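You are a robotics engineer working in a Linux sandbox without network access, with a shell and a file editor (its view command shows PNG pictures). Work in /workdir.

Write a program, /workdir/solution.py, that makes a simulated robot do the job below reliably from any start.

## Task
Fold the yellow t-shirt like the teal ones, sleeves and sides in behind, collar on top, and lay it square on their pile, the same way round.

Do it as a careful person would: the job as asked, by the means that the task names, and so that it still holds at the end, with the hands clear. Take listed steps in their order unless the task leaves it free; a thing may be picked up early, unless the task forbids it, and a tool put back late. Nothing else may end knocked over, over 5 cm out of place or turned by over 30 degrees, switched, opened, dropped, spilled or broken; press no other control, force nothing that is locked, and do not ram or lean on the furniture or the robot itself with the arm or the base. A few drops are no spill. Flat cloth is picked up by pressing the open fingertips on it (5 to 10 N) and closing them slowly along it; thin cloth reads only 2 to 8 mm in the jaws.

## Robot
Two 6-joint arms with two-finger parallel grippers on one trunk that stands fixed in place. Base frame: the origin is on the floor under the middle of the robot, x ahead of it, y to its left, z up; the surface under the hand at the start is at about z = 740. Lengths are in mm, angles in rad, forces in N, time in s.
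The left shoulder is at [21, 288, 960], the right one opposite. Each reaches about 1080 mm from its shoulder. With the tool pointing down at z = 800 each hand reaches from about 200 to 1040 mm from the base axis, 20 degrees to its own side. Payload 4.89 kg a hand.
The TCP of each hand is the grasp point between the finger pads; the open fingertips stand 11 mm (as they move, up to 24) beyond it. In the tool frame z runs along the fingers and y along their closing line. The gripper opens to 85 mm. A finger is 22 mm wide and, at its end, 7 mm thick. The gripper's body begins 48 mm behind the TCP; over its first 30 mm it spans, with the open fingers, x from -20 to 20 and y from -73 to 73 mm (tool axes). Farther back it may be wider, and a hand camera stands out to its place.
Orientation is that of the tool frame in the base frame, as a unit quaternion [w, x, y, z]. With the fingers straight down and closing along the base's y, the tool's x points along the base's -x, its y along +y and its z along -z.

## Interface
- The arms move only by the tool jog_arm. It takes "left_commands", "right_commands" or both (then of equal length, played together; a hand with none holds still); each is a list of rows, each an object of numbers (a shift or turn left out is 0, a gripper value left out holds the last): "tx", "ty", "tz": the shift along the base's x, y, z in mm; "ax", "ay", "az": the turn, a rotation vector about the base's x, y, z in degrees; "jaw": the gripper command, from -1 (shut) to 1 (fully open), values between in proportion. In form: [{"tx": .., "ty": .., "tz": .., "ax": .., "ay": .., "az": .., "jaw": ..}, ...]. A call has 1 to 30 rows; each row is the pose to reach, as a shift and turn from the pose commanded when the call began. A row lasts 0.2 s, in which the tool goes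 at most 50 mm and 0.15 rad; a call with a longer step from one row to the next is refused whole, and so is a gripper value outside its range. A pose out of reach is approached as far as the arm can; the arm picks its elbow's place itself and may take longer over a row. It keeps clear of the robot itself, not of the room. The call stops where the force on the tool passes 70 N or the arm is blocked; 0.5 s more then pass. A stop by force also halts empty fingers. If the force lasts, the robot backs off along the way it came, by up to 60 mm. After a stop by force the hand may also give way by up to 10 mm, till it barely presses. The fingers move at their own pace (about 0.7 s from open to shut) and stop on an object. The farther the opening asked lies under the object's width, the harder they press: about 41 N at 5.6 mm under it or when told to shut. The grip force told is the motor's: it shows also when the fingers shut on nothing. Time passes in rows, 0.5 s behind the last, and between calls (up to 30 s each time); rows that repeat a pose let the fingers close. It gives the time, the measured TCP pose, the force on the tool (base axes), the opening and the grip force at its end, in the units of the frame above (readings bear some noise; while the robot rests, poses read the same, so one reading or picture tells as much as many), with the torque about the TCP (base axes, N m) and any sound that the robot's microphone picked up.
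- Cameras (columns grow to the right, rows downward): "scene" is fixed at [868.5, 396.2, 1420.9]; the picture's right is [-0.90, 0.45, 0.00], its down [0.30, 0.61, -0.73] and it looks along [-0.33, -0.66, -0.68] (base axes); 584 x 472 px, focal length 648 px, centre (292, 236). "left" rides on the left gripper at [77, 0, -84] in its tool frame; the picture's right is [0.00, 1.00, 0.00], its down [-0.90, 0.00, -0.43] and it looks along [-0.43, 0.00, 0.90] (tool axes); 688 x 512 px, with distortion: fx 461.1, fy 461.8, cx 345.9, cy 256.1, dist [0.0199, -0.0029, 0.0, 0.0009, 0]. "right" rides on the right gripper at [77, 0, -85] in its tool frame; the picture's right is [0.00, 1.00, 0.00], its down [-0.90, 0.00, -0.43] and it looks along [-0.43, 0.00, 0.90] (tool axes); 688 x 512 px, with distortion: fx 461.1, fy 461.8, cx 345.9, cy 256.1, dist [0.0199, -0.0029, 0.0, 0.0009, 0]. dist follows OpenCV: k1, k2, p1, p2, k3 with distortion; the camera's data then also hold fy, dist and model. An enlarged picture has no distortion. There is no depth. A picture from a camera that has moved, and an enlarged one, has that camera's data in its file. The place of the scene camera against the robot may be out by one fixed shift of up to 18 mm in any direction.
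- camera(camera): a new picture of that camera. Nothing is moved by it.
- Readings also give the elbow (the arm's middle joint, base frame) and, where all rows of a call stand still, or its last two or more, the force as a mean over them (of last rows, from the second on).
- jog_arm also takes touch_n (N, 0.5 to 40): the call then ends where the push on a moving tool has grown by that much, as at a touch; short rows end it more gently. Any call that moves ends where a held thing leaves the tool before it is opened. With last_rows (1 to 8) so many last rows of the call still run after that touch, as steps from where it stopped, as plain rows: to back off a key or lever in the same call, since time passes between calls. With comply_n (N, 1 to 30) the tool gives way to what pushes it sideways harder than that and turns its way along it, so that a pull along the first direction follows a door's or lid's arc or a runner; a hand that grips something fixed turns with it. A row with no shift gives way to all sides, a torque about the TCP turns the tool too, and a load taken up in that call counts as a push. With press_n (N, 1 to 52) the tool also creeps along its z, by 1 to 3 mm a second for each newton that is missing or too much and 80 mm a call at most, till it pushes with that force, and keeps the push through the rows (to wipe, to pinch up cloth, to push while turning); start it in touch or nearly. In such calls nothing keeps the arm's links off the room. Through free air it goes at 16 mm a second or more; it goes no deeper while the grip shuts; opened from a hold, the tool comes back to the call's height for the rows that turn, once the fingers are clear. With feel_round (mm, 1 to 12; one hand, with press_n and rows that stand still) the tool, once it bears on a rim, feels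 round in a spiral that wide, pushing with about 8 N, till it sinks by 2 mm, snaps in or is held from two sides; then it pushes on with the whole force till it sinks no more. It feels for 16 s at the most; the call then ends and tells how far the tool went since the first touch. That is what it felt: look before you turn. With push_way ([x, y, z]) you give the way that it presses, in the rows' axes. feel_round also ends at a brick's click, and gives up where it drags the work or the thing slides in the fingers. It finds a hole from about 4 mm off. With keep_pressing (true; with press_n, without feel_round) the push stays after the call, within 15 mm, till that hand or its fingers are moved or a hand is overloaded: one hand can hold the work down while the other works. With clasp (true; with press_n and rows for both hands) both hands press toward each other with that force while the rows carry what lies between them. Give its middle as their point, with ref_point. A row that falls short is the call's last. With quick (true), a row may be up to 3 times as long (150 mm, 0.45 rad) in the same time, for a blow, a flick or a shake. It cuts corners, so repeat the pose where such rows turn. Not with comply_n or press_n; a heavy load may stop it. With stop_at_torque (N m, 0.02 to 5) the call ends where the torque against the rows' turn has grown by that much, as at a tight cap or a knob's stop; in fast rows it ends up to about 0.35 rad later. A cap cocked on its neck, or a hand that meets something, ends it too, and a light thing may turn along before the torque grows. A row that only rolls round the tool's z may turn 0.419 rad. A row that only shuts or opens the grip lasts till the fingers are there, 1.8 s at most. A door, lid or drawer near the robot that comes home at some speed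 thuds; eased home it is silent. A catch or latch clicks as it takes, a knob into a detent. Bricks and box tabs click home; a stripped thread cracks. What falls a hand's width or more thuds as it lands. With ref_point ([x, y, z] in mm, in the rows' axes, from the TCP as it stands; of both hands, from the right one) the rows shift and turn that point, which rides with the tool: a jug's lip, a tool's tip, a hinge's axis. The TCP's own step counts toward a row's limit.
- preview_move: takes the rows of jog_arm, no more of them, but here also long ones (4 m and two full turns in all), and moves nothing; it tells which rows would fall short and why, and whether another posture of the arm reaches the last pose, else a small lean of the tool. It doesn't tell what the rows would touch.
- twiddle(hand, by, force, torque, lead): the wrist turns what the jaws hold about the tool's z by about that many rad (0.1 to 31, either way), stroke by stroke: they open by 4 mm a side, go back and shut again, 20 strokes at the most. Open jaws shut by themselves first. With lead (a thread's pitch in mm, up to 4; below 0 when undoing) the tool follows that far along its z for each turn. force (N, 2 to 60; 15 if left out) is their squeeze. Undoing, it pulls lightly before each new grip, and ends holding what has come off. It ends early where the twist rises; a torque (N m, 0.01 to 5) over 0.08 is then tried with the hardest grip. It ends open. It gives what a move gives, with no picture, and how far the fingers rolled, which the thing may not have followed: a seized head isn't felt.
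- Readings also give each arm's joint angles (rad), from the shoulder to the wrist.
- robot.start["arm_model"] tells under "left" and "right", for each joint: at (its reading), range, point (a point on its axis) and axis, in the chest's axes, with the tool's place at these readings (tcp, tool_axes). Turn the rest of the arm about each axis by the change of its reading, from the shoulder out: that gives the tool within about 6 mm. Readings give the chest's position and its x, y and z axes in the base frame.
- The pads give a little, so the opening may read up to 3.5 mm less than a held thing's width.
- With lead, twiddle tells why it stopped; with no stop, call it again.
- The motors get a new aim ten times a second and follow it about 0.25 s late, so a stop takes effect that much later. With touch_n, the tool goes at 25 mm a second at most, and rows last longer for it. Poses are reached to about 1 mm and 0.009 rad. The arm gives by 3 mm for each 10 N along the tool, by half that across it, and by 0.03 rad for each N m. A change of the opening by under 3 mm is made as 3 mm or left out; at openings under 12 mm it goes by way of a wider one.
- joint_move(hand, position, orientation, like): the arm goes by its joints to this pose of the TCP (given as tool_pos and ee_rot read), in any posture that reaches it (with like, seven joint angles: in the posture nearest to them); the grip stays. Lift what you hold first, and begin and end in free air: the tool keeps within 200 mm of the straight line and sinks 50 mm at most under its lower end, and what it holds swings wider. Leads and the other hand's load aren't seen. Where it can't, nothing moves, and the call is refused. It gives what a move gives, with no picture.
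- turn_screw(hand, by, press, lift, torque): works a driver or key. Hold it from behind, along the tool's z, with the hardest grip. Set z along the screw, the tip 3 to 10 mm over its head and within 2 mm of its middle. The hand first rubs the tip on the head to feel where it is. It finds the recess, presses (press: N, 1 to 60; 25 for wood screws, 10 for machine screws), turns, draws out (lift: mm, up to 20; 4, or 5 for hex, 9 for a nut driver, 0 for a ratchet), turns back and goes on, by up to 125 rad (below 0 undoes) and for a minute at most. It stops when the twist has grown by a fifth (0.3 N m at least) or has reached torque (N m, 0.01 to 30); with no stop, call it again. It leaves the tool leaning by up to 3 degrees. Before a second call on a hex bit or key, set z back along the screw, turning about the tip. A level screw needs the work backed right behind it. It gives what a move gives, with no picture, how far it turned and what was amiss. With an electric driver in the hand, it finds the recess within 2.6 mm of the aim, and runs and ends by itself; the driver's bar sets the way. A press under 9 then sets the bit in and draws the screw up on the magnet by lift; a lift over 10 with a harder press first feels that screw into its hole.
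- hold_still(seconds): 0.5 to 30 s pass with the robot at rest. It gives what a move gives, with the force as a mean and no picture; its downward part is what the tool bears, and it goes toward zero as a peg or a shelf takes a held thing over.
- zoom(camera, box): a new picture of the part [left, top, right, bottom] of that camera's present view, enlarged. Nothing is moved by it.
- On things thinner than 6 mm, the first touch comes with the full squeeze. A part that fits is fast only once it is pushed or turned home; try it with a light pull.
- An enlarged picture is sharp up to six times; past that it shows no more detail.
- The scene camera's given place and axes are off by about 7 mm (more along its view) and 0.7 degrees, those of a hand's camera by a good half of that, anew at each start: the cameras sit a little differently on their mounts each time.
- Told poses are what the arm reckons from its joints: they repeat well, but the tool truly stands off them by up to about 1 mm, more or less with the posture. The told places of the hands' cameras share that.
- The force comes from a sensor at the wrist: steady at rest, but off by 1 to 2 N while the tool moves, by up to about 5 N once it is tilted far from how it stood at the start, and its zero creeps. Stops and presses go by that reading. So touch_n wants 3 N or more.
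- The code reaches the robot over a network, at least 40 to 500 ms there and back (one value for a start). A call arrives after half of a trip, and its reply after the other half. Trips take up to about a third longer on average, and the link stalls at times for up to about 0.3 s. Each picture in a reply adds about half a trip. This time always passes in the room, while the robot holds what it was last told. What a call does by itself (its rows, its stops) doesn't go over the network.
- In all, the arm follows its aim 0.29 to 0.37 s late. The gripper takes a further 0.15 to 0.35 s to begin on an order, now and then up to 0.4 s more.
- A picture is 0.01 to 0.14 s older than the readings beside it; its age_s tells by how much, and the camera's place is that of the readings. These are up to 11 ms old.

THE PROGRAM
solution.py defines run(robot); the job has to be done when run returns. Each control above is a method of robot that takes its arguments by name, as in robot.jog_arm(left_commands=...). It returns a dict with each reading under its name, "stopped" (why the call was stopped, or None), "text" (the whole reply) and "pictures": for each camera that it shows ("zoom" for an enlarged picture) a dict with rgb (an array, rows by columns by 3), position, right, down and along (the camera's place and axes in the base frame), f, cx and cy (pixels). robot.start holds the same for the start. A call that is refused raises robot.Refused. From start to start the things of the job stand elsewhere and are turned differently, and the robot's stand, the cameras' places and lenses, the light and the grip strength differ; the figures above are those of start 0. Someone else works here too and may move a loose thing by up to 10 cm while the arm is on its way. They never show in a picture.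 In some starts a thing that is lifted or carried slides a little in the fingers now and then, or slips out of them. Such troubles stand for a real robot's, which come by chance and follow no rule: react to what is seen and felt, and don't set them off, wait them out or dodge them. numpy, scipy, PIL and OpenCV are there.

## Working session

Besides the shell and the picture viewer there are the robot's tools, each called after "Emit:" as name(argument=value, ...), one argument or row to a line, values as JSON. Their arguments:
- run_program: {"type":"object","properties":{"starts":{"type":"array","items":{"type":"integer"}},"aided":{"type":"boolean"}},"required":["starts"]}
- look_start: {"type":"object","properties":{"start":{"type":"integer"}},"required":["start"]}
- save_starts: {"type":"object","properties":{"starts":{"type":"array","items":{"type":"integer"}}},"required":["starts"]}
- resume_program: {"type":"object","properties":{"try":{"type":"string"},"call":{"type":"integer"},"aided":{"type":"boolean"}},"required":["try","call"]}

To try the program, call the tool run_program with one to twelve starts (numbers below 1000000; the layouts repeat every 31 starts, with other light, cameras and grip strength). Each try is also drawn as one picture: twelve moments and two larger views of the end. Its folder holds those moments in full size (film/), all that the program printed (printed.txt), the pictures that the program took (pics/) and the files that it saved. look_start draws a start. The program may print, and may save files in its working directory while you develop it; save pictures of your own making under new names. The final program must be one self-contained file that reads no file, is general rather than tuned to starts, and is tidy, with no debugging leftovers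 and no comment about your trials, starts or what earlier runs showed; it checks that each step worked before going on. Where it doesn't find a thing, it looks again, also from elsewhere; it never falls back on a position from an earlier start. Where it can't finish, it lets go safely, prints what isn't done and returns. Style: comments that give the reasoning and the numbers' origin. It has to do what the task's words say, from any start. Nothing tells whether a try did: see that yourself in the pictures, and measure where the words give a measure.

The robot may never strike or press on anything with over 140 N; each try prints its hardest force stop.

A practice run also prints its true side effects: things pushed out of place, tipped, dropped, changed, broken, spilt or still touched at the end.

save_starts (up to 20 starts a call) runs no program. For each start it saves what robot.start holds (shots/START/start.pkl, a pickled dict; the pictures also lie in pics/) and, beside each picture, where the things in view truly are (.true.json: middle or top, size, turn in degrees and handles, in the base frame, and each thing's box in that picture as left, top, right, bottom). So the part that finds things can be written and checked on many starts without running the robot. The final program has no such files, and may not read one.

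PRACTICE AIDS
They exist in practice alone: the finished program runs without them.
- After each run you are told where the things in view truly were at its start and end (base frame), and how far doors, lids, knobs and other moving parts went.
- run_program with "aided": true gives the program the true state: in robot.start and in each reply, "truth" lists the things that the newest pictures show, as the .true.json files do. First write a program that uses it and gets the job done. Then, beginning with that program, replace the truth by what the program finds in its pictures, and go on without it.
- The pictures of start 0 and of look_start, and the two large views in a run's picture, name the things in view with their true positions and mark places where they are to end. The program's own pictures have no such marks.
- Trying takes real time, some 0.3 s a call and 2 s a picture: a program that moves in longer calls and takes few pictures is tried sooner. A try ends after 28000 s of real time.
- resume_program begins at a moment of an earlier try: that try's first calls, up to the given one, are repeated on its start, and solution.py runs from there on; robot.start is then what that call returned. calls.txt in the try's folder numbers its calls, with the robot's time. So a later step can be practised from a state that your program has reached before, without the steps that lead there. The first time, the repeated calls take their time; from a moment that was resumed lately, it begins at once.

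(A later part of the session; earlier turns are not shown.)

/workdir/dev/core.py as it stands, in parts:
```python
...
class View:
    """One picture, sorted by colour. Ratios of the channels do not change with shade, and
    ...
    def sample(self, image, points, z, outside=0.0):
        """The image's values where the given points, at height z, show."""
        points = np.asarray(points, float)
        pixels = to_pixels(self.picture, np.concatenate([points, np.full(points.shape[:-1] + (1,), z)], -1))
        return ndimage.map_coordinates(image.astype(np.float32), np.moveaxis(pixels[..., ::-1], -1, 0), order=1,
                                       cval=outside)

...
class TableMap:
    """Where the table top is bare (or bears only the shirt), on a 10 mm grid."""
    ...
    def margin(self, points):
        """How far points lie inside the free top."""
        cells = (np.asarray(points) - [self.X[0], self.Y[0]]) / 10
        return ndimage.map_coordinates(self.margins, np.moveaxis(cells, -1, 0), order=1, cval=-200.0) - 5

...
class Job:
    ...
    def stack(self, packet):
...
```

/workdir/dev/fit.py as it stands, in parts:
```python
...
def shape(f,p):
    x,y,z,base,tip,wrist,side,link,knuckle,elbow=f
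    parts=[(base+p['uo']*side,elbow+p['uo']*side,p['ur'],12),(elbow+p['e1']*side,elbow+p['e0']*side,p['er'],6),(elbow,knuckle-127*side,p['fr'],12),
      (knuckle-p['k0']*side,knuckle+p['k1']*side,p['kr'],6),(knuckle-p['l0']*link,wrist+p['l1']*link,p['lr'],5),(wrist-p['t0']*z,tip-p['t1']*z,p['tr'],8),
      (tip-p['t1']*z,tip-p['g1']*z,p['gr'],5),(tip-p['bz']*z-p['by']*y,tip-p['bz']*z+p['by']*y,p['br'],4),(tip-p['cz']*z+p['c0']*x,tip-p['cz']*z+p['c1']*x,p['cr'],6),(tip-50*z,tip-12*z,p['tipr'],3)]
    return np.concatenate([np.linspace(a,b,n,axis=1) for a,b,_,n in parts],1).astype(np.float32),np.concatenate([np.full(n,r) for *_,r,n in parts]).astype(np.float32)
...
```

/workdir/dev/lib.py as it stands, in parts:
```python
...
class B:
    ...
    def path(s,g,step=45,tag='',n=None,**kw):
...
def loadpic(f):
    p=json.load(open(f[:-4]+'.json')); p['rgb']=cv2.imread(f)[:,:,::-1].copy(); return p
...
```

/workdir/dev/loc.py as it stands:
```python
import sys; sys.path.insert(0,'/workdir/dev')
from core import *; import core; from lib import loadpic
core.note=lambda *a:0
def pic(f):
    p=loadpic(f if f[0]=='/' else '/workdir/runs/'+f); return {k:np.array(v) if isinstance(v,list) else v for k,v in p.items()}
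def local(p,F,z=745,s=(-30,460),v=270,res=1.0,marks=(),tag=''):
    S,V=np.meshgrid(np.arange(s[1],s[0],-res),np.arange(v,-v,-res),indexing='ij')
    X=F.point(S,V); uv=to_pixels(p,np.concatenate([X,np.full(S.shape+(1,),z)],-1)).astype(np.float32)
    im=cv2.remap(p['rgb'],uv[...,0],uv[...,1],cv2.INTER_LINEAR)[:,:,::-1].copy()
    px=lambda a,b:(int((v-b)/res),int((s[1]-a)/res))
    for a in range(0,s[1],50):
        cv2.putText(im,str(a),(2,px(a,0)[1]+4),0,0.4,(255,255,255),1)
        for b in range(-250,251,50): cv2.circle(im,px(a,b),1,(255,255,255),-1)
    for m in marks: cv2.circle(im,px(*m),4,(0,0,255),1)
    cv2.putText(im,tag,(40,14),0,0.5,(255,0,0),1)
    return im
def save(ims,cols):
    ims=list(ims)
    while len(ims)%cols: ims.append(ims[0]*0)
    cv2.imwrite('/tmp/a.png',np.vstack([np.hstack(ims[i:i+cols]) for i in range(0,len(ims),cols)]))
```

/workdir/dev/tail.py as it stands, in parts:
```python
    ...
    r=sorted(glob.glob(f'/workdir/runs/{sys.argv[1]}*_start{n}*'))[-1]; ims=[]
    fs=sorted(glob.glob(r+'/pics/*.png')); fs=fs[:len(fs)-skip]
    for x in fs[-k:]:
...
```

```bash
cd /workdir; cat src/c_vision.py
```

```text
# ---------------------------------------------------------------- pictures

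def to_pixels(picture, points):
    ray = np.asarray(points, float) - picture["position"]
    depth = np.maximum(ray @ picture["along"], 1.0)
    x, y = (np.clip(ray @ picture[axis] / depth, -2, 2) for axis in ("right", "down"))
    k1, k2, p1, p2, k3 = picture.get("dist", np.zeros(5))
    r = x * x + y * y
    gain = 1 + r * (k1 + r * (k2 + r * k3))
    x, y = x * gain + 2 * p1 * x * y + p2 * (r + 2 * x * x), y * gain + p1 * (r + 2 * y * y) + 2 * p2 * x * y
    return np.stack([picture["cx"] + picture["f"] * x, picture["cy"] + picture.get("fy", picture["f"]) * y], -1)


def to_plane(picture, pixels, z):
    matrix = np.array([[picture["f"], 0, picture["cx"]], [0, picture.get("fy", picture["f"]), picture["cy"]],
                       [0, 0, 1]])
    flat = cv2.undistortPoints(np.asarray(pixels, float).reshape(-1, 1, 2), matrix,
                               np.asarray(picture.get("dist", np.zeros(5)), float))[:, 0]
    ray = np.outer(flat[:, 0], picture["right"]) + np.outer(flat[:, 1], picture["down"]) + picture["along"]
    return (picture["position"] + ray * ((z - picture["position"][2]) / np.minimum(ray[:, 2:], -0.05)))[:, :2]


class View:
    """One picture, sorted by colour. Ratios of the channels do not change with shade, and
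    taking them against the wood of the same picture takes out the camera's colour cast."""

    def __init__(self, picture):
        self.picture = picture
        rgb = cv2.GaussianBlur(picture["rgb"].astype(np.float32), (0, 0), 1.0)
        self.grey = picture["rgb"].astype(np.float32).mean(2)
        red, green, blue = np.log(rgb + 4).transpose(2, 0, 1)
        cool, pale = green - red, blue - green
        lit = rgb.max(2) > 25
        warm = (rgb.max(2) > 45) & (cool < -0.1) & (pale < -0.27) & (2 * cool - pale < 0.25)
        if warm.mean() > 0.03:
            cool, pale = cool - np.median(cool[warm]) - 0.27, pale - np.median(pale[warm]) - 0.47
        # As (cool, pale): wood (-0.27, -0.47), yellow (-0.24, -1.05), teal (0.7, -0.08),
        # the print's blue (0.4, 0.25), floor and robot about (-0.08, -0.08).
        self.yellow = lit & (2 * cool - pale > 0.2) & (pale < -0.62) & (cool < 0.1)
        self.wood = (rgb.max(2) > 40) & (np.abs(2 * cool - pale + 0.07) < 0.14) & (pale < -0.3)
        self.teal = (cool > 0.25) & (pale < 0.4 * cool - 0.15)
        self.blue = lit & (cool > 0.15) & (pale > 0.4 * cool - 0.1)
        # Hidden from view: beyond the frame, and behind the dark fingers that reach in from below.
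        dark = (rgb.max(2) < 110) & (pale > -0.3) & (cool < 0.1)
        dark[:len(dark) // 2] = False
        labels, _ = ndimage.label(dark)
        self.hidden = np.isin(labels, labels[-1][labels[-1] > 0])
        self.hidden[[0, -1]] = self.hidden[:, [0, -1]] = True

    def sample(self, image, points, z, outside=0.0):
        """The image's values where the given points, at height z, show."""
        points = np.asarray(points, float)
        pixels = to_pixels(self.picture, np.concatenate([points, np.full(points.shape[:-1] + (1,), z)], -1))
        return ndimage.map_coordinates(image.astype(np.float32), np.moveaxis(pixels[..., ::-1], -1, 0), order=1,
                                       cval=outside)

    def patch(self, mask, z):
        """The largest patch of a mask as an Outline at height z, or None."""
        mask = cv2.morphologyEx(mask.astype(np.uint8), cv2.MORPH_OPEN, np.ones((3, 3), np.uint8))
        mask = cv2.morphologyEx(mask, cv2.MORPH_CLOSE, np.ones((5, 5), np.uint8))
        contours, _ = cv2.findContours(mask, cv2.RETR_EXTERNAL, cv2.CHAIN_APPROX_NONE)
        pixels = max(contours, key=cv2.contourArea, default=None)
        if pixels is None or cv2.contourArea(pixels) < 1200:
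            return None
        pixels = pixels[:, 0]
        cut = ndimage.binary_dilation(self.hidden, iterations=5)[pixels[:, 1], pixels[:, 0]].sum() > 3
        return Outline(to_plane(self.picture, pixels, z), self, whole=not cut)

    def cloth(self, colour):
        """A shirt's colour together with its print, which may reach the outline."""
        labels, _ = ndimage.label(ndimage.binary_dilation(self.blue, iterations=3))
        mask = colour.copy()
        for label, box in enumerate(ndimage.find_objects(labels), 1):
            spot = labels[box] == label
            rim = ndimage.binary_dilation(spot, iterations=3) & ~spot
            if rim.any() and colour[box][rim].mean() > 0.3:
                mask[box] |= spot
        return mask

    def shirt(self, z=TABLE + 5):
        return self.patch(self.cloth(self.yellow), z)

    def pile(self):
        return self.patch(self.cloth(self.teal), PILE_EDGE)


class Outline:
    """A closed outline, anticlockwise, with a point every 2 mm."""
    SPACING = 2.0

    def __init__(self, points, view, whole):
        if cv2.contourArea(points.astype(np.float32), oriented=True) < 0:
            points = points[::-1]
        points = ndimage.gaussian_filter1d(points, 1.0, axis=0, mode="wrap")
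        ring = np.vstack([points, points[:1]])
        run = np.r_[0, np.cumsum(norm(np.diff(ring, axis=0)))]
        even = np.arange(0, run[-1], self.SPACING)
        self.points = np.c_[np.interp(even, run, ring[:, 0]), np.interp(even, run, ring[:, 1])]
        self.view, self.whole = view, whole
        moments = cv2.moments(self.points.astype(np.float32))
        self.area = moments["m00"]
        self.centre = np.array([moments["m10"], moments["m01"]]) / self.area

    def depth(self, point):
        """How far a point lies inside."""
        return cv2.pointPolygonTest(self.points.astype(np.float32), (float(point[0]), float(point[1])), True)

    def grip_near(self, point, radius=34.0):
        """The middle of the cloth that lies within radius of a point on the outline."""
        offsets = np.mgrid[-radius:radius:3, -radius:radius:3].reshape(2, -1).T
        return np.mean([point + step for step in offsets[norm(offsets) < radius] if self.depth(point + step) > 0], 0)

    def onward(self, index, length):
        return self.points[(index + int(round(length / self.SPACING))) % len(self.points)]

    def corners(self, arm=26, least=50):
        """Indices where the outline turns left by least degrees or more, judged over arm mm."""
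        index = np.arange(len(self.points))
        before, after = self.points - self.onward(index, -arm), self.onward(index, arm) - self.points
        turn = np.degrees(np.arctan2(before[:, 0] * after[:, 1] - before[:, 1] * after[:, 0], (before * after).sum(1)))
        peak = ndimage.maximum_filter1d(turn, int(arm / self.SPACING) * 2 + 1, mode="wrap")
        return index[(turn == peak) & (turn > least)]


class Frame:
    """Axes on a shirt: along from the middle of its hem toward its collar, across to the left of that."""

    def __init__(self, origin, heading):
        self.origin, self.heading = np.asarray(origin, float), float(heading)
        self.axes = np.array([unit(heading), unit(heading + 90)])

    def point(self, along, across):
        return self.origin + np.stack(np.broadcast_arrays(along, across), -1) @ self.axes

    def local(self, points):
        return (points - self.origin) @ self.axes.T

    def edge(self, outline, side, along, reach=4.0):
        """How far the outline reaches out to one side (1 or -1) at each distance along; nan off its ends."""
        local = self.local(outline.points)
        near = np.abs(local[:, 0] - np.reshape(along, (-1, 1))) < reach
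        return np.where(near.any(1), np.where(near, side * local[:, 1], -np.inf).max(1), np.nan)

    def ends(self, outline, across=0.0, reach=70.0):
        """Where the outline begins and ends along a lane that reaches to both sides of across."""
        local = self.local(outline.points)
        along = local[np.abs(local[:, 1] - across) < reach, 0]
        return (along.min(), along.max()) if len(along) else (np.nan, np.nan)

    def widths(self, outline, along):
        return self.edge(outline, 1, along) + self.edge(outline, -1, along)

    def centred(self, outline, along):
        """This frame, moved onto the line midway between the outline's sides."""
        slope, offset = np.polyfit(along, (self.edge(outline, 1, along) - self.edge(outline, -1, along)) / 2, 1)
        return Frame(self.point(0, offset), self.heading + np.degrees(np.arctan(slope)))


def find_hem(shirt, laid=None):
    """The frame and the two corners of the hem, if it lies open: a nearly straight edge as long as
    the shirt is wide, with a seam along it and the body going off squarely from both of its ends.
    If the shirt was just laid down by its hem, at the point laid, that counts in place of the seam."""
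    found, count = [], len(shirt.points)
    for i, j in itertools.permutations(shirt.corners(arm=30, least=35), 2):
        a, b = shirt.points[i], shirt.points[j]
        edge = shirt.points[(i + np.arange((j - i) % count)) % count]
        width = norm(b - a)
        if not WIDTH - 65 < width < WIDTH + 25 or len(edge) * shirt.SPACING > 1.25 * width:
            continue
        frame = Frame((a + b) / 2, bearing(b - a) + 90)
        bow = np.abs(frame.local(edge)[:, 0]).max()
        sides = np.array([frame.edge(shirt, side, [60, 110, 160]) for side in (1, -1)])
        if np.isnan(sides).any():
            continue
        # The seam is a line about 14 mm in, 10 to 20 % darker than the cloth, that keeps its distance from the edge.
        inward = edge[8:-8, None] + np.arange(6, 41, 2)[:, None] * frame.axes[0]
        shade = np.log(shirt.view.sample(shirt.view.grey, inward, TABLE + 4, 1) + 1)
        seam = -np.median(shade - np.median(shade, 1, keepdims=True), 0)[:9].min()
        flaw = bow + np.abs(sides.sum(0) - WIDTH).mean() / 2 + abs(width - WIDTH) / 3 + np.abs(np.diff(sides, axis=0)).mean() / 6
        known = laid is not None and norm(frame.origin - laid) < 60
        found.append((flaw - 600 * (0.07 if known else np.clip(seam - 0.05, 0, 0.07)), frame, a, b))
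        note("hem?", a.round(), b.round(), dict(bow=bow, width=width, seam=seam, flaw=flaw), sides.round().tolist())  # DEV
    return cheapest(found)[1:] if found and cheapest(found)[0] < 33 else None


def print_area(shirt, frame, along, z):
    """How much of the print (about 3000 square mm of blue on the chest) shows between two distances along."""
    grid = np.meshgrid(np.arange(*along, 4), np.arange(-80, 80, 4))
    return 16 * shirt.view.sample(shirt.view.blue, frame.point(*grid), z).sum()


def face_up(shirt, hem):
    return print_area(shirt, hem, (170, 310), TABLE + 4) > 1200


def sleeve_tip(shirt, frame, side):
    """The point that lies farthest out to one side, above the armpits."""
    local = frame.local(shirt.points)
    return shirt.points[np.where(local[:, 0] > 220, side * local[:, 1], -np.inf).argmax()]


def body_frame(shirt, hem, tolerance):
    """The frame midway between the side seams and through the collar, if the shirt lies flat: full width from
    the hem to the armpits, full length (but for a hem that is turned up), the collar at the top, both shoulders out."""
    along = np.arange(30, 191, 10)
    widths = hem.widths(shirt, along)
    note("body", hem.widths(shirt, along).round(), hem.ends(shirt), shirt.area)  # DEV
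    if not (np.all(np.abs(widths - WIDTH) < 20 + tolerance) and widths.mean() > WIDTH - tolerance
            and np.ptp(hem.ends(shirt)) > LENGTH - 25 - tolerance):
        return None
    # The collar is 130 mm wide and stands 20 mm over the shoulders. Where the top is wider or off
    # to one side, the body is twisted.
    neck = hem.ends(shirt)[1] - 14
    frame = hem.centred(shirt, np.r_[along, neck])
    note("neck", hem.widths(shirt, neck), frame.heading - hem.centred(shirt, along).heading)  # DEV
    if hem.widths(shirt, neck)[0] > 190 or abs(frame.heading - hem.centred(shirt, along).heading) > 3:
        return None
    sleeves = [side * frame.local(sleeve_tip(shirt, frame, side))[1] for side in (1, -1)]
    note("sleeves", sleeves)  # DEV
    return frame if min(sleeves) > WIDTH / 2 + 20 - tolerance else None


def find_collar(shirt, frame, z):
    """Where across the frame the collar shows on a folded shirt, or None. Its front seam is a dark
    arc, 120 mm wide, whose lowest point lies 60 to 80 mm below the shirt's end."""
    end, angles = frame.ends(shirt, reach=150)[1], np.radians(np.arange(-65, 66, 5))
    along, across = np.mgrid[end - 30:end + 15:2, -50:51:2][..., None]
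    seam, cloth = (np.log(1 + shirt.view.sample(shirt.view.grey, frame.point(
        along - radius * np.cos(angles), across + radius * np.sin(angles)), z)) for radius in (61, 67))
    darkness = np.minimum(cloth - seam, 0.2).mean(-1)
    return across.flat[darkness.argmax()] if darkness.max() > 0.09 else None


class Pile:
    """The top teal shirt: its size, and a frame from the middle of its folded end toward its collar."""

    def __init__(self, outline):
        centre, size, turn = cv2.minAreaRect(outline.points.astype(np.float32))
        heading = turn + 90 * (size[1] > size[0])
        self.length, self.width, self.centre = max(size), min(size), np.array(centre)
        along, across = np.meshgrid(np.arange(-100, 101, 5), np.arange(-70, 71, 5))
        blue = outline.view.sample(outline.view.blue, Frame(centre, heading).point(along, across), PILE_EDGE)
        # The print is on the half away from the collar.
        heading += 180 * ((blue * along).sum() > 0)
        self.frame = Frame(self.centre - self.length / 2 * unit(heading), wrap(heading))

    def beyond(self, points):
        """How far points lie beyond the pile's ends and beyond its sides."""
        return np.abs(self.frame.local(points) - [self.length / 2, 0]) - [self.length / 2, self.width / 2]

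    def covers(self, point, margin):
        return norm(np.maximum(self.beyond(point), 0)) < margin

    def faults(self, shirt, spare):
        """What keeps a shirt that lies on the pile from being neat. The task allows 25 mm in size and
        at the edges and 15 mm sticking out; the share spare of that is left for the camera's error."""
        limit, overhang = 25 * (1 - spare), 15 * (1 - spare / 2)
        near, far = self.frame.ends(shirt, reach=150)
        sides = np.array([self.frame.edge(shirt, side, np.linspace(near + 20, far - 45, 12)) for side in (1, -1)])
        usual, most = np.median(sides, 1), sides.max(1)
        # The rounded sides of the teal shirts reach about 5 mm beyond the outline that they show.
        length, width = self.length + 10, self.width + 10
        sizes = np.r_[far - near - length, usual.sum() - width, most.sum() - width]
        offsets = np.r_[near + 5, far + 5 - length, usual - width / 2, most - width / 2]
        teal = shirt.view.patch(shirt.view.teal, PILE_EDGE - 10)
        uncovered = teal is not None and min(map(shirt.depth, teal.points)) < -35
        collar = find_collar(shirt, self.frame, PILE_TOP + 20)
        found = {
            "its size differs from the pile's": np.abs(sizes).max() > limit,
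            "its edges are off the pile's": np.abs(offsets).max() > limit or uncovered,
            "something sticks out": np.abs(sides - usual[:, None]).max() > overhang,
            "its collar is not in the middle": collar is None or abs(collar - (usual[0] - usual[1]) / 2) > limit,
            "its front is not on top, the way round of the pile": print_area(shirt, self.frame, (0, 110), PILE_TOP + 20) < 1800,
        }
        note("RESULT", np.round([near, far]), sides.round().tolist(), offsets.round(), "size", round(far - near - length), round(usual.sum() - width), round(most.sum() - width), "collar", collar, "print", print_area(shirt, self.frame, (0, 110), PILE_TOP + 20), "teal", teal and min(map(shirt.depth, teal.points)))  # DEV
        return [fault for fault, present in found.items() if present]


class TableMap:
    """Where the table top is bare (or bears only the shirt), on a 10 mm grid."""
    X, Y = np.arange(100.0, 1300, 10), np.arange(-1100.0, 1100, 10)

    def __init__(self, views):
        grid = np.stack(np.meshgrid(self.X, self.Y, indexing="ij"), -1)
        # Seen from beside the table, its legs pass for top as well; so the views vote.
        seen = [view.sample(~ndimage.binary_dilation(view.hidden, iterations=8), grid, TABLE) > 0.5 for view in views]
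        bare = [view.sample(view.wood | view.cloth(view.yellow), grid, TABLE) > 0.5 for view in views]
        free = np.sum(np.logical_and(seen, bare), 0) > 0.7 * np.sum(seen, 0)
        free = ndimage.binary_closing(free, np.ones((3, 3)), iterations=2)
        labels, _ = ndimage.label(ndimage.binary_opening(free, iterations=2))
        self.free = labels == 1 + np.argmax(np.bincount(labels.ravel(), minlength=2)[1:])
        self.margins = 10 * (ndimage.distance_transform_edt(self.free) - ndimage.distance_transform_edt(~self.free))

    def margin(self, points):
        """How far points lie inside the free top."""
        cells = (np.asarray(points) - [self.X[0], self.Y[0]]) / 10
        return ndimage.map_coordinates(self.margins, np.moveaxis(cells, -1, 0), order=1, cval=-200.0) - 5

    def outdated(self, view):
        """Whether the pile shows where the table was bare: someone has moved it."""
        clear = np.stack(np.meshgrid(self.X, self.Y, indexing="ij"), -1)[self.margins > 25]
        return view.sample(view.teal, clear, PILE_EDGE).sum() > 15
```

```bash
cd /workdir; cat dev/maps.py dev/dry.py dev/plantest.py | head -120; for f in runs/02[4-9]_start*/log.txt runs/030*/log.txt; do n=$(echo $f | sed 's/.*start\([0-9]*\).*/\1/'); echo "$((n%31)) $n $(grep -m1 '^benches' $f | sed 's/array//g; s/  */ /g' | cut -c8-150) | $(grep -m1 '^frame' $f)"; done | sort -n | awk '!s[$1]++ || $1==27 || $1==26'
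```

```text
import sys; sys.path.insert(0,'/workdir/dev')
from core import *; from data import *; import core; from loc import save
ims=[]
for n in eval(sys.argv[1]):
    d=D(n); V=[View(p) for p in d['survey']]; T=TableMap(V); res=4
    G=np.stack(np.meshgrid(np.arange(1250,100,-res),np.arange(900,-900,-res),indexing='ij'),-1).astype(float)
    acc=np.zeros(G.shape[:2]+(3,)); w=np.zeros(G.shape[:2])+1e-6
    for v in V:
        s=v.sample(~ndimage.binary_dilation(v.hidden,iterations=8),G,740)>.5
        acc+=s[...,None]*np.stack([v.sample(v.picture['rgb'][...,c],G,740) for c in (2,1,0)],-1); w+=s
    im=(acc/w[...,None]).astype(np.uint8); m=T.margin(G); im[np.abs(m)<3]=(0,0,255)
    for x in range(200,1250,100):
        for y in range(-800,801,100): cv2.circle(im,((900-y)//res,(1250-x)//res),1 if y else 2,(255,255,255),-1)
        cv2.putText(im,str(x),(0,(1250-x)//res+4),0,0.35,(255,255,255),1)
    cv2.putText(im,str(n),(40,20),0,0.7,(255,0,0),2); ims.append(im)
save(ims,4)
import sys,os,time,glob,re; sys.path.insert(0,'/workdir/dev')
import core; from core import *; from data import D; from fake import Fake; from lib import loadpic
def pic(f):
    p=loadpic('/workdir/runs/'+f); return {k:np.array(v) if isinstance(v,list) else v for k,v in p.items()}
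def moved(p,o,h,o2,h2):
    R=Rotation.from_rotvec([0,0,h2-h],degrees=True); q=dict(p)
    q['position']=R.apply(p['position']-at(o,0))+at(o2,0)
    for k in ('right','down','along'): q[k]=R.apply(p[k])
    return q
LAID=(pic('006_start62/pics/013_right.png'),[744,-259],182)
ST=[(pic(f'016_start11/pics/{k}_right.png'),[767.17,-171.61],179.75) for k in ('059','077','097','114')]
DONE=(pic(sorted(glob.glob('/workdir/runs/019_start11/pics/*t.png'))[-1][14:]),[481.57,185.42],-20.16)
def dry(n,par={},verbose=False):
    core.P.clear(); core.P.update(par); rng=np.random.default_rng(n+par.get('seed',0)*100); out=[]
    def note(*a):
        t=re.sub(r"np.float\d+|array|(?<=\.\d)\d+","",' '.join(map(str,a)).replace('\n',''))
        if verbose or a[0] in ('SETBACK','swap','FETCH'): print('   ',t[:260])
        if a[0]=='plan': out.append(f'{a[1]}/{a[2]}')
        if a[0]=='way' and a[2]<3: out.append(f'(w{a[1]}:{a[2]})')
        if a[0]=='benches': out.append(str([x[0] for x in a[1:]]))
    core.note=note
    d=D(n); f=Fake(n); j=Job(f); f.space=j.space; S=dict(pic=d['heap'],q=list(d['survey']),k=0)
    def shot(c):
        if S['q']: return View(S['q'].pop(0))
        return View(d['pile'] if S.get('pile') else S['pic'])
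    j.shot=shot; TableMap.outdated=lambda s,v:False
    fp=j.find_pile
    def find_pile(): S['pile']=1; fp(); S['pile']=0
    j.find_pile=find_pile
    def wrapm(name,after):
        m=getattr(j,name)
        def g(*a,**k): r=m(*a,**k); after(); return r
        setattr(j,name,g)
    def laid():
        if j.line is None: S['pic']=moved(*LAID,j.planner.benches[0][1].point(100,0),90); return
        way=bearing(j.line[:2]-j.spot); S['pic']=moved(*LAID,j.line[:2]-305*unit(way)+rng.normal(0,14,2),way+rng.normal(0,4))
    def flat():
        B=[b for _,b in j.planner.benches if norm(j.spot-b.point(212,0))<5]
        if not B: S['pic']=moved(*LAID,j.spot+212*unit(S['way']),S['way']+180); return
        S['F']=B[0].origin+rng.normal(0,8,2),B[0].heading+rng.normal(0,2); out.append(f'{B[0].origin} {B[0].heading}'); S['pic']=moved(*ST[0],*S['F']); S['k']=0
    ps=Planner.swap
    def plan_swap(*a): r=ps(*a); S['way']=r[2]; return r
    Planner.swap=plan_swap
    def fold(): S['k']+=1; S['pic']=moved(*ST[S['k']],*S['F'])
    def done(): S['pic']=moved(*DONE,j.pile.centre,j.pile.frame.heading)
    wrapm('open_by_ends',laid); wrapm('spread',flat); wrapm('turn_over',fold); wrapm('stack',done)
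    def stretch():
        s=between(*(j.arms.pose(h)[:2] for h in HANDS),j.arms.pose('left')[2]); s[4]=rng.uniform(465,520)
        j.arms.follow({h:[np.r_[hand_point(s,h),j.arms.pose(h)[2:]]] for h in HANDS}); s[4]-=32; return s
    j.stretch=stretch; core.P.setdefault('steps',8)
    t=time.time()
    try: r=j.run()
    finally: Planner.swap=ps
    print(n,'worst',round(f.worst),'robot s',round(f.t),'cpu',round(time.time()-t),r,*out,flush=True)
if __name__=='__main__':
    for n in eval(sys.argv[1]): dry(n,eval(sys.argv[2]) if len(sys.argv)>2 else {},len(sys.argv)>3)
import sys; sys.path.insert(0,'/workdir/dev')
from core import *; from data import *; import time
ims=[]
for n in eval(sys.argv[1]):
    d=D(n); V=[View(p) for p in d['survey']]; T=TableMap(V)
    o=View(d['heap']).shirt(); i,j=np.unravel_index(norm(o.points[:,None]-o.points).argmax(),(len(o.points),)*2)
    a,b=sorted(o.points[[i,j]],key=lambda p:-p[1]); e=(a-b)/norm(a-b); a,b=a-18*e,b+18*e
    t=time.time(); c,hem,hd=choose_bench(T); t1=time.time()-t
    pin=between(a,b)
    P=plan_opening(T,pin); t2=time.time()-t-t1
    sw=[plan_carry([g],square_to(g[3])) for g in (hem_station(*P[4:6],t) for t in (90,-90))]
    print(n,'bench',round(c),hem,hd,'| open',round(P[0]),'room',round(P[1]),round(path_room(P[3])),P[4],P[5],'line',P[2][-1][3],'pinch',[np.round(P[3][h][0][3:]) for h in HANDS],'swap',[(round(s[0]),round(s[1])) for s in sw],'t',round(t1,1),round(t2,1),flush=True)
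    im=np.zeros(T.free.shape+(3,),np.uint8); im[T.free]=(150,150,150); im=cv2.resize(im,None,fx=2,fy=2,interpolation=0)
    Q=lambda q:np.round(np.c_[(q[:,1]-T.Y[0])/5,(q[:,0]-T.X[0])/5]).astype(np.int32)
    cv2.polylines(im,[Q(o.points)],True,(0,220,255))
    def dr(hem,hd,pts,col):
        pts=pts+[(s,-v) for s,v in pts[::-1]]; u=unit(hd); cv2.polylines(im,[Q(np.array([hem+s*u+v*left_of(u) for s,v in pts]))],True,col)
    dr(hem,hd,[(0,156),(250,156),(270,220),(350,240),(425,55)],(0,120,0))
    dr(P[4],P[5],[(0,156),(250,156),(310,235)],(0,0,255))
    im=im[::-1,::-1][10:,40:-20].copy(); cv2.putText(im,str(n),(3,14),0,0.5,(255,255,255)); ims.append(im)
while len(ims)%4: ims.append(0*ims[0])
cv2.imwrite('/tmp/a.png',np.vstack([np.hstack(ims[i:i+4]) for i in range(0,len(ims),4)]))
0 372  (38, ([ 820., -140.]), 180.0) (43, ([ 820., -200.]), 170.0) (61, ([820., -80.]), 190.0) (90, ([ 800., -260.]), 160.0) | frame [ 809.46 -146.68] 178.32
1 373  (76, ([ 740., -300.]), 160.0) (79, ([ 780., -260.]), 170.0) (101, ([720., -40.]), 220.0) (101, ([ 740., -220.]), 180.0) | frame [ 757.74 -303.73] 161.23
2 374  (60, ([700., 40.]), 230.0) (62, ([ 780., -240.]), 170.0) (75, ([ 840., -160.]), 180.0) (77, ([680., -20.]), 220.0) | frame [689.72  34.21] 230.75
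3 375  (52, ([ 780., -240.]), 170.0) (58, ([ 740., -280.]), 160.0) (67, ([ 720., -180.]), 180.0) (73, ([ 740., -120.]), 190.0) | frame [ 765.24 -240.37] 168.47
5 377  (159, ([720., 40.]), 260.0) (173, ([700., 100.]), 270.0) (183, ([740., -20.]), 250.0) (193, ([780., 60.]), 250.0) | frame [720.47  22.07] 258.51
6 378  (107, ([700., -40.]), 180.0) (107, ([780., 0.]), 180.0) (107, ([800., 80.]), 180.0) (110, ([720., 60.]), 180.0) | frame [698.44 -54.05] 177.98
8 380  (81, ([700., -20.]), 220.0) (88, ([720., 60.]), 240.0) (93, ([ 760., -300.]), 160.0) (100, ([ 800., -260.]), 170.0) | frame [694.50 -11.04] 219.69
9 381  (62, ([ 800., -240.]), 170.0) (74, ([ 760., -280.]), 160.0) (80, ([ 840., -180.]), 180.0) (99, ([740., 0.]), 220.0) | frame [ 805.06 -240.17 ] 170.54
10 382  (27, ([ 780., -200.]), 170.0) (40, ([ 740., -260.]), 160.0) (41, ([ 860., -120.]), 180.0) (47, ([720., 80.]), 230.0) | frame [ 759.97 -196.34] 170.61
12 384  (165, ([740., 20.]), 250.0) (188, ([760., 100.]), 260.0) (207, ([760., -40.]), 240.0) (224, ([ 700., -140.]), 230.0) | frame [739.39  14.46] 247.64
14 386  (53, ([ 800., -220.]), 170.0) (75, ([ 860., -160.]), 180.0) (78, ([ 760., -280.]), 160.0) (95, ([ 780., -140.]), 190.0) | frame [ 808.71 -220.42] 169.27
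15 387  (87, ([740., -40.]), 180.0) (89, ([800., 20.]), 180.0) (93, ([740., 140.]), 190.0) (93, ([ 780., -180.]), 170.0) | frame [728.51 -36.54] 179.47
16 388  (37, ([ 780., -200.]), 170.0) (40, ([ 840., -140.]), 170.0) (40, ([ 740., -240.]), 160.0) (43, ([860., -80.]), 180.0) | frame [ 772.07 -199.31] 170.68
18 390  (68, ([740., -40.]), 180.0) (70, ([800., 20.]), 180.0) (74, ([740., 140.]), 190.0) (74, ([ 780., -180.]), 170.0) | frame [730.95 -32.67] 180.89
20 392  (40, ([ 780., -220.]), 170.0) (44, ([ 740., -260.]), 160.0) (51, ([ 680., -300.]), 150.0) (56, ([ 800., -160.]), 180.0) | frame [ 764.70 -208.26] 172.32
21 393  (108, ([740., -40.]), 180.0) (108, ([760., 40.]), 180.0) (114, ([ 780., -180.]), 170.0) (115, ([780., 180.]), 190.0) | frame [749.57 -41.14 ] 178.21
22 394  (176, ([ 800., -260.]), 180.0) (196, ([660., -60.]), 260.0) (199, ([600., -40.]), 270.0) (235, ([ 820., -180.]), 190.0) | frame [ 791.48 -261.96] 178.79
23 395  (97, ([740., 60.]), 240.0) (99, ([ 760., -300.]), 160.0) (100, ([740., -20.]), 220.0) (101, ([680., -40.]), 230.0) | frame [729.48 -20.49] 219.25
24 427  (43, ([740., -40.]), 180.0) (49, ([ 780., -180.]), 170.0) (53, ([840., -60.]), 180.0) (54, ([ 720., -120.]), 170.0) | frame [735.65  -46.61] 180.49
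25 397  (27, ([ 780., -200.]), 170.0) (30, ([ 740., -240.]), 160.0) (35, ([ 780., -140.]), 180.0) (45, ([ 700., -280.]), 150.0) | frame [ 772.69 -200.01] 169.22
26 367  | 
26 367  | 
26 367  | 
26 367  | 
26 398  (445, ([860., 100.]), 240.0) (555, ([900., 60.]), 230.0) (607, ([840., 120.]), 260.0) (662, ([880., 160.]), 250.0) | frame [858.43  97.12] 241.98
26 429  (492, ([860., 120.]), 250.0) (573, ([900., 80.]), 230.0) (627, ([840., 180.]), 260.0) (731, ([920., 140.]), 240.0) | frame [859.73 117.41] 250.62
27 399  (54, ([720., -60.]), 180.0) (57, ([ 720., -120.]), 170.0) (57, ([780., -60.]), 170.0) (57, ([ 780., -180.]), 170.0) | frame [709.11  -63.49] 180.30
27 430  (547, ([720., 60.]), 90.0) (630, ([780., 80.]), 100.0) (788, ([940., 260.]), 180.0) (1829, ([700., 140.]), 90.0) | frame [929.11 258.81] 180.44
28 400  (248, ([ 560., -120.]), 260.0) (268, ([ 600., -160.]), 250.0) (273, ([800., -20.]), 240.0) (276, ([800., 40.]), 250.0) | frame [802.40 -20.17] 239.52
29 401  (28, ([ 840., -100.]), 180.0) (34, ([ 780., -200.]), 170.0) (34, ([ 720., -220.]), 160.0) (43, ([ 760., -140.]), 180.0) | frame [831.76 -98.15 ] 179.88
30 402  (31, ([ 780., -180.]), 170.0) (35, ([ 720., -120.]), 170.0) (37, ([ 720., -200.]), 160.0) (38, ([ 780., -120.]), 180.0) | frame [ 713.12 -119.15] 170.58
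```

```bash
cd /workdir; cat dev/core.py dev/loc.py dev/lib.py | head -80; ls runs/030_start430/pics | head -20; cat > dev/maps2.py <<'E'
import sys,glob,os; sys.path.insert(0,'/workdir/dev')
from core import *; import core; from lib import loadpic; from loc import save
def pic(f):
    p=loadpic(f); return {k:np.array(v) if isinstance(v,list) else v for k,v in p.items()}
def views(r):
    fs=[f for f in sorted(glob.glob(r+'/pics/*.png')) if not os.path.basename(f).startswith('000') and 'scene' not in f][:8]
    return [View(pic(f)) for f in fs]
def draw(V,name,res=4):
    T=TableMap(V)
    G=np.stack(np.meshgrid(np.arange(1250,100,-res),np.arange(900,-900,-res),indexing='ij'),-1).astype(float)
    acc=np.zeros(G.shape[:2]+(3,)); w=np.zeros(G.shape[:2])+1e-6
    for v in V:
        s=v.sample(~ndimage.binary_dilation(v.hidden,iterations=8),G,740)>.5
        acc+=s[...,None]*np.stack([v.sample(v.picture['rgb'][...,c],G,740) for c in (2,1,0)],-1); w+=s
    im=(acc/w[...,None]).astype(np.uint8); m=T.margin(G); im[np.abs(m)<3]=(0,0,255)
    for x in range(200,1250,100):
        for y in range(-800,801,100): cv2.circle(im,((900-y)//res,(1250-x)//res),1 if y else 2,(255,255,255),-1)
        cv2.putText(im,str(x),(0,(1250-x)//res+4),0,0.35,(255,255,255),1)
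    cv2.putText(im,name,(40,20),0,0.7,(255,0,0),2); return im
if __name__=='__main__':
    ims=[draw(views(r),r.split('start')[1],int(sys.argv[3]) if len(sys.argv)>3 else 4) for g in sys.argv[1].split() for r in sorted(glob.glob('/workdir/runs/'+g))]
    save(ims,int(sys.argv[2]))
E
python dev/maps2.py "030_start430 029_start399 030_start429 029_start398" 2 3
```

```text
"""Fold the yellow t-shirt and lay it square on the teal pile.

1. Survey the table: the free top, the pile and the shirt.
2. Open the heap: hang it by two far ends, stretch it and lay it down, till the hem shows.
3. Hang it by the hem corners and lay it flat, face down, collar toward the robot.
4. Turn each side in by its cuff and hem corner, then turn the hem up to the shoulders.
5. Lift the packet by that fold and lay it on the pile, which turns it face up.

Every step is chosen from a new picture, so one that failed is repeated or leads back to an
earlier one. Lengths are in mm and angles in degrees, in the base frame.
"""
import collections
import contextlib
import itertools

import cv2
import numpy as np
from scipy import ndimage
from scipy.spatial.transform import Rotation

HANDS = ("left", "right")
UP = np.array([0.0, 0.0, 1.0])
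TABLE = 740.0       # the table top, as given; pinches feel for it by force
TIP = 24.0          # the shut fingertips stand this far beyond the TCP
TRAVEL = 900.0      # fingertip height that clears a heap (110 mm)
LOW_TRAVEL = 815.0  # and one that still clears the pile

# The shirt, measured lying flat.
LENGTH, WIDTH = 425.0, 312.0
INSET = 18.0  # a pinch this far in from an edge has cloth under both fingers
HEM_SPAN, HEM_DROP = WIDTH - 2 * INSET, LENGTH - INSET  # between hem pinches, and hanging below them
CUFF_SPAN, CUFF_DROP = 445.0, 295.0                     # the same for pinches at the cuffs
FOLD_INSET, PACKET_DROP = 13.0, 213.0                   # the same for the folded shirt, pinched at its fold

# The pile: two folded shirts of 21 mm each. From above, its outline is that of the upper one's
# rounded sides, halfway up that shirt.
PILE_TOP, PILE_EDGE = TABLE + 42, TABLE + 30
P = {}  # DEV


def note(*a):  # DEV
    import re  # DEV
    with open("log.txt", "a") as f:  # DEV
        print(re.sub(r"np.float\d+|(?<=\.\d\d)\d+", "", " ".join(map(str, a)).replace("\n", "")), file=f)  # DEV


class Setback(Exception):
    """A step did not come off; the shirt has to be looked at anew."""


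def unit(angle):
    return np.array([np.cos(np.radians(angle)), np.sin(np.radians(angle))])


def bearing(vector):
    return float(np.degrees(np.arctan2(vector[1], vector[0])))


def wrap(angle):
    return (angle + 180.0) % 360.0 - 180.0


def norm(vector):
    return np.linalg.norm(vector, axis=-1)


def left_of(vector):
    return np.array([-vector[1], vector[0]])


def at(point, z):
    return np.array([point[0], point[1], z], float)


# ---------------------------------------------------------------- arm model
# A pose is [x, y, z, yaw, lean x, lean y]: the place of the shut fingertips, the turn about
# the vertical (the jaws close across that bearing, the camera trails it) and the lean of the
# fingers from straight down, as an angle along the way they point.

LIFT = np.array([0, 0, 1.0, 0, 0, 0])
000_left.json
000_left.png
000_right.json
000_right.png
000_scene.json
000_scene.png
003_left.json
003_left.png
004_right.json
004_right.png
008_left.json
008_left.png
009_right.json
009_right.png
012_left.json
012_left.png
013_right.json
013_right.png
017_left.json
017_left.png
```

View /tmp/a.png

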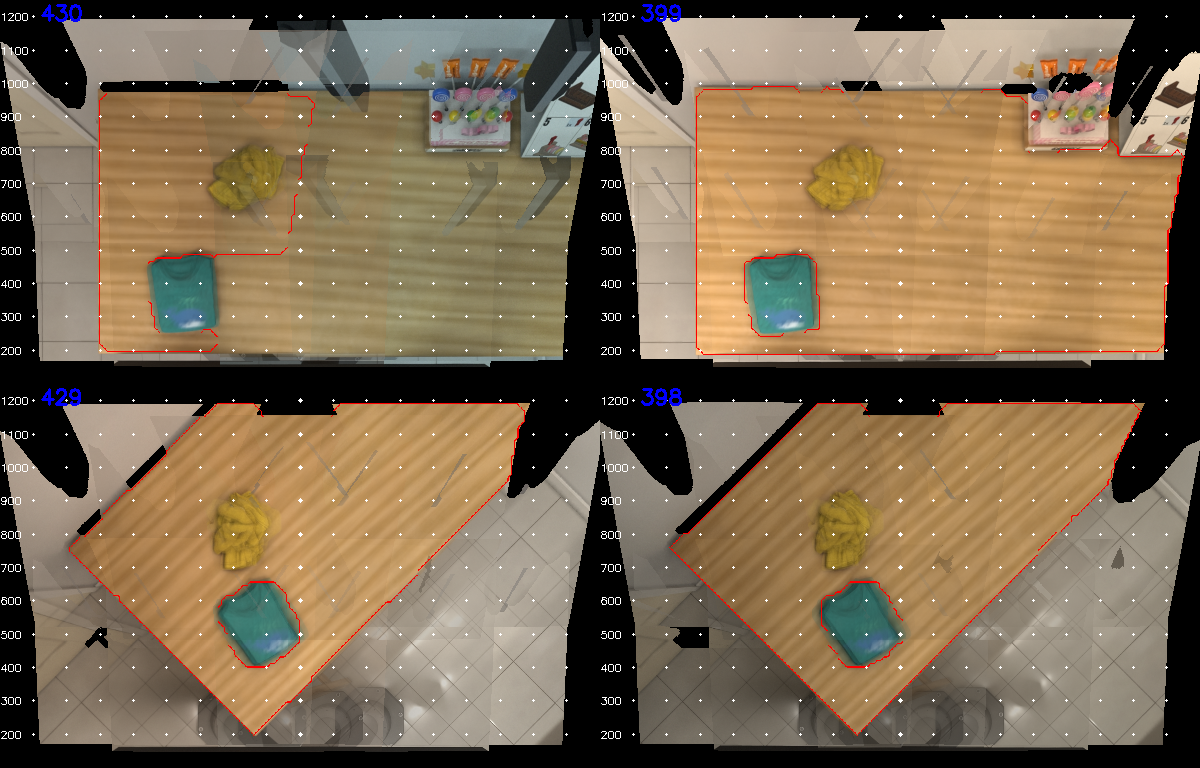

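```bash
cd /workdir; ls shots | wc -l; cat > dev/cast.py <<'E'
import sys,glob,os,pickle; sys.path.insert(0,'/workdir/dev')
from maps2 import *
from multiprocessing import Pool
def one(r):
    try:
        fs=[f for f in sorted(glob.glob(r+'/pics/*.png')) if not os.path.basename(f).startswith('000') and 'scene' not in f][:8]
        if len(fs)<8: return None
        out=[]
        for f in fs[4:6]:
            p=pic(f); rgb=cv2.GaussianBlur(p['rgb'].astype(np.float32),(0,0),1.0); R,G,B=np.log(rgb+4).transpose(2,0,1)
            h,xe,ye=np.histogram2d((G-R).ravel(),(B-G).ravel(),bins=[np.arange(-1,1,.01),np.arange(-1.5,.5,.01)])
            h=ndimage.gaussian_filter(h,2); i,j=np.unravel_index(h.argmax(),h.shape); out.append((xe[i],ye[j],np.median(rgb[...,1])))
        return int(r.split('start')[1]),out
    except Exception as e: return None
if __name__=='__main__':
    rs={}
    for r in sorted(glob.glob('/workdir/runs/0[12]*_start*')+glob.glob('/workdir/runs/03*_start*')): rs[r.split('start')[1]]=r
    res=[x for x in Pool(4).map(one,list(rs.values())) if x]
    A=np.array([[n,k,*o] for n,out in res for k,o in enumerate(out)])
    print(len(A)); print(np.percentile(A[:,2:],[0,1,5,25,50,75,95,99,100],axis=0).round(2))
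    for c in (2,3): print(A[np.argsort(A[:,c])][np.r_[0:5,-8:0]].round(2))
E
nproc; python dev/cast.py
```

```text
31
2
186
[[-3.8000e-01 -5.3000e-01  5.9700e+01]
 [-3.3000e-01 -5.1000e-01  8.6880e+01]
 [-3.0000e-01 -4.8000e-01  1.0180e+02]
 [-2.7000e-01 -4.5000e-01  1.1320e+02]
 [-2.5000e-01 -4.3000e-01  1.2065e+02]
 [-2.1000e-01 -3.8000e-01  1.2981e+02]
 [-6.0000e-02 -1.0000e-01  1.5377e+02]
 [-3.0000e-02 -3.0000e-02  1.6189e+02]
 [ 0.0000e+00 -3.0000e-02  1.8141e+02]]
[[ 3.5800e+02  1.0000e+00 -3.8000e-01 -5.3000e-01  1.4548e+02]
 [ 1.4000e+01  1.0000e+00 -3.3000e-01 -4.9000e-01  1.2075e+02]
 [ 3.6900e+02  1.0000e+00 -3.3000e-01 -4.6000e-01  1.2149e+02]
 [ 3.9300e+02  1.0000e+00 -3.3000e-01 -4.6000e-01  1.0555e+02]
 [ 2.1000e+01  1.0000e+00 -3.2000e-01 -4.4000e-01  1.1071e+02]
 [ 2.8000e+01  0.0000e+00 -5.0000e-02 -7.0000e-02  1.1498e+02]
 [ 3.3800e+02  0.0000e+00 -5.0000e-02 -6.0000e-02  1.1848e+02]
 [ 3.8000e+02  0.0000e+00 -4.0000e-02 -3.0000e-02  1.1114e+02]
 [ 3.0000e+00  0.0000e+00 -4.0000e-02 -8.0000e-02  1.3161e+02]
 [ 1.2000e+01  0.0000e+00 -3.0000e-02 -1.5000e-01  1.3291e+02]
 [ 1.3000e+01  0.0000e+00 -3.0000e-02 -7.0000e-02  1.2922e+02]
 [ 3.6000e+02  0.0000e+00 -3.0000e-02 -1.1000e-01  1.4228e+02]
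 [ 3.7500e+02  0.0000e+00  0.0000e+00 -3.0000e-02  1.2525e+02]]
[[ 3.5800e+02  1.0000e+00 -3.8000e-01 -5.3000e-01  1.4548e+02]
 [ 3.7200e+02  0.0000e+00 -2.7000e-01 -5.3000e-01  1.3744e+02]
 [ 8.0000e+00  1.0000e+00 -2.7000e-01 -5.1000e-01  1.3121e+02]
 [ 3.8600e+02  0.0000e+00 -2.9000e-01 -5.0000e-01  1.2056e+02]
 [ 4.2300e+02  1.0000e+00 -3.1000e-01 -5.0000e-01  1.2179e+02]
 [ 3.4600e+02  0.0000e+00 -7.0000e-02 -9.0000e-02  1.1918e+02]
 [ 3.0000e+00  0.0000e+00 -4.0000e-02 -8.0000e-02  1.3161e+02]
 [ 1.3000e+01  0.0000e+00 -3.0000e-02 -7.0000e-02  1.2922e+02]
 [ 2.8000e+01  0.0000e+00 -5.0000e-02 -7.0000e-02  1.1498e+02]
 [ 3.3800e+02  0.0000e+00 -5.0000e-02 -6.0000e-02  1.1848e+02]
 [ 3.7500e+02  0.0000e+00  0.0000e+00 -3.0000e-02  1.2525e+02]
 [ 3.8000e+02  0.0000e+00 -4.0000e-02 -3.0000e-02  1.1114e+02]
 [ 3.7400e+02  0.0000e+00 -5.0000e-02 -3.0000e-02  1.1270e+02]]
```

```bash
cd /workdir; cat > dev/cast2.py <<'E'
import sys,glob,os,pickle; sys.path.insert(0,'/workdir/dev')
from maps2 import *
np.set_printoptions(suppress=True,linewidth=200)
ims=[]
for g in sys.argv[1].split():
  r=glob.glob('/workdir/runs/'+g)[0]
  fs=[f for f in sorted(glob.glob(r+'/pics/*.png')) if not os.path.basename(f).startswith('000') and 'scene' not in f][:8]
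  for k in eval(sys.argv[2]):
    p=pic(fs[k]); rgb=cv2.GaussianBlur(p['rgb'].astype(np.float32),(0,0),1.0); R,G,B=np.log(rgb+4).transpose(2,0,1)
    h,xe,ye=np.histogram2d((G-R).ravel(),(B-G).ravel(),bins=[np.arange(-.8,1.2,.01),np.arange(-1.5,.6,.01)])
    v=View(p); a=cv2.resize(p['rgb'][...,::-1],(344,256)); m=np.zeros_like(p['rgb']); m[v.wood]=(60,90,140); m[v.yellow]=(0,230,230); m[v.teal]=(130,130,0); m[v.blue]=(255,0,0)
    H=np.clip(np.log1p(h.T[::-1])*30,0,255).astype(np.uint8); H=cv2.cvtColor(H,cv2.COLOR_GRAY2BGR); H[:,80]=(0,0,120); H[59]=(0,0,120); H[::10,80]=(0,255,255); H[59,::10]=(0,255,255)
    ims.append(np.hstack([a,cv2.resize(m,(344,256)),cv2.resize(H,(256,256),interpolation=0)]))
    hs=ndimage.gaussian_filter(h,2); i,j=np.unravel_index(hs.argmax(),h.shape); print(g,k,xe[i].round(2),ye[j].round(2))
cv2.imwrite('/tmp/a.png',np.vstack(ims))
E
python dev/cast2.py "030_start430" "[0,1,5,7]"
```

```text
030_start430 0 -0.25 -0.41
030_start430 1 -0.07 -0.32
030_start430 5 -0.07 -0.32
030_start430 7 -0.07 -0.32
```

View /tmp/a.png

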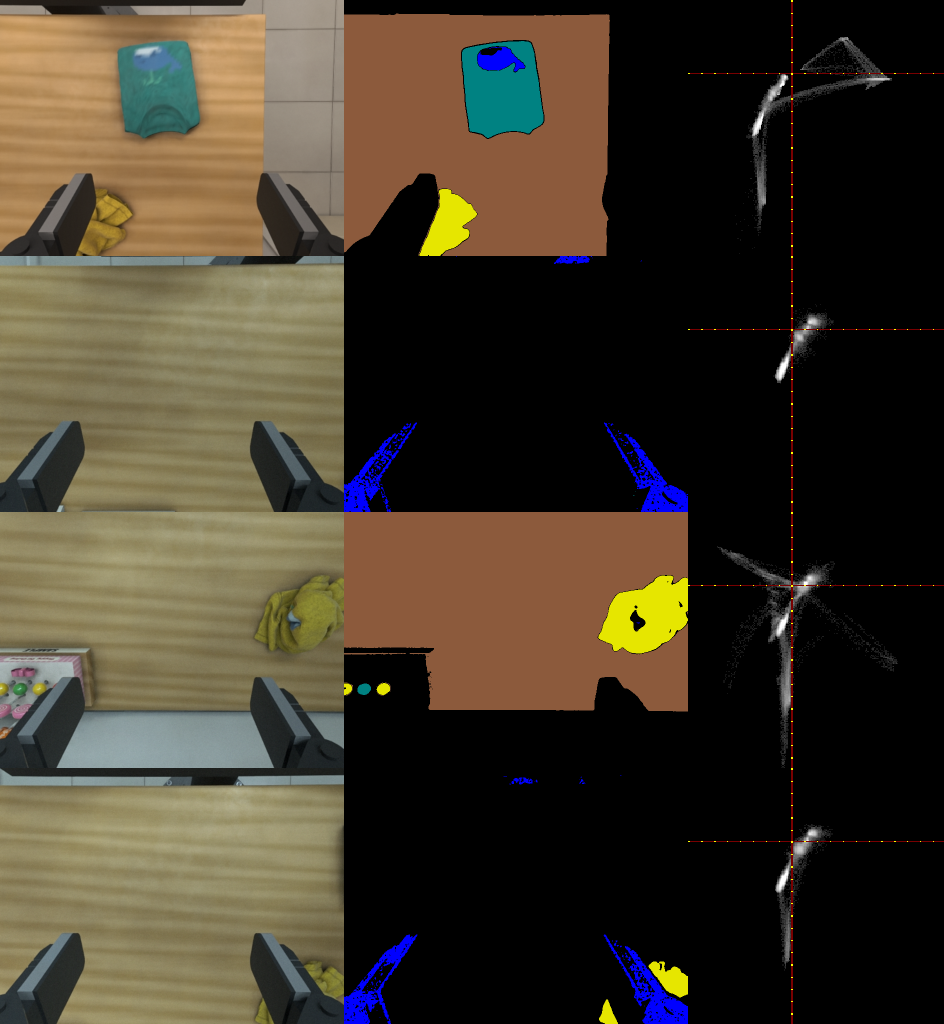

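Emit:
save_starts(
  starts=[1000,1001,1002,1003,1004,1005,1006,1007,1008,1009,1010,1011,1012,1013,1014,1015,1016,1017,1018,1019],
)

```text
shots/1000: start.pkl, pics/000_scene.true.json, pics/000_right.true.json, pics/000_left.true.json
shots/1001: start.pkl, pics/000_scene.true.json, pics/000_right.true.json, pics/000_left.true.json
shots/1002: start.pkl, pics/000_scene.true.json, pics/000_right.true.json, pics/000_left.true.json
shots/1003: start.pkl, pics/000_scene.true.json, pics/000_right.true.json, pics/000_left.true.json
shots/1004: start.pkl, pics/000_scene.true.json, pics/000_right.true.json, pics/000_left.true.json
shots/1005: start.pkl, pics/000_scene.true.json, pics/000_right.true.json, pics/000_left.true.json
shots/1006: start.pkl, pics/000_scene.true.json, pics/000_right.true.json, pics/000_left.true.json
shots/1007: start.pkl, pics/000_scene.true.json, pics/000_right.true.json, pics/000_left.true.json
shots/1008: start.pkl, pics/000_scene.true.json, pics/000_right.true.json, pics/000_left.true.json
shots/1009: start.pkl, pics/000_scene.true.json, pics/000_right.true.json, pics/000_left.true.json
shots/1010: start.pkl, pics/000_scene.true.json, pics/000_right.true.json, pics/000_left.true.json
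shots/1011: start.pkl, pics/000_scene.true.json, pics/000_right.true.json, pics/000_left.true.json
shots/1012: start.pkl, pics/000_scene.true.json, pics/000_right.true.json, pics/000_left.true.json
shots/1013: start.pkl, pics/000_scene.true.json, pics/000_right.true.json, pics/000_left.true.json
shots/1014: start.pkl, pics/000_scene.true.json, pics/000_right.true.json, pics/000_left.true.json
shots/1015: start.pkl, pics/000_scene.true.json, pics/000_right.true.json, pics/000_left.true.json
shots/1016: start.pkl, pics/000_scene.true.json, pics/000_right.true.json, pics/000_left.true.json
shots/1017: start.pkl, pics/000_scene.true.json, pics/000_right.true.json, pics/000_left.true.json
shots/1018: start.pkl, pics/000_scene.true.json, pics/000_right.true.json, pics/000_left.true.json
shots/1019: start.pkl, pics/000_scene.true.json, pics/000_right.true.json, pics/000_left.true.json
```

```bash
ls /workdir/shots/1000 /workdir/shots/1000/pics
```

```text
/workdir/shots/1000:
pics
start.pkl

/workdir/shots/1000/pics:
000_left.json
000_left.png
000_left.true.json
000_right.json
000_right.png
000_right.true.json
000_scene.json
000_scene.png
000_scene.true.json
```

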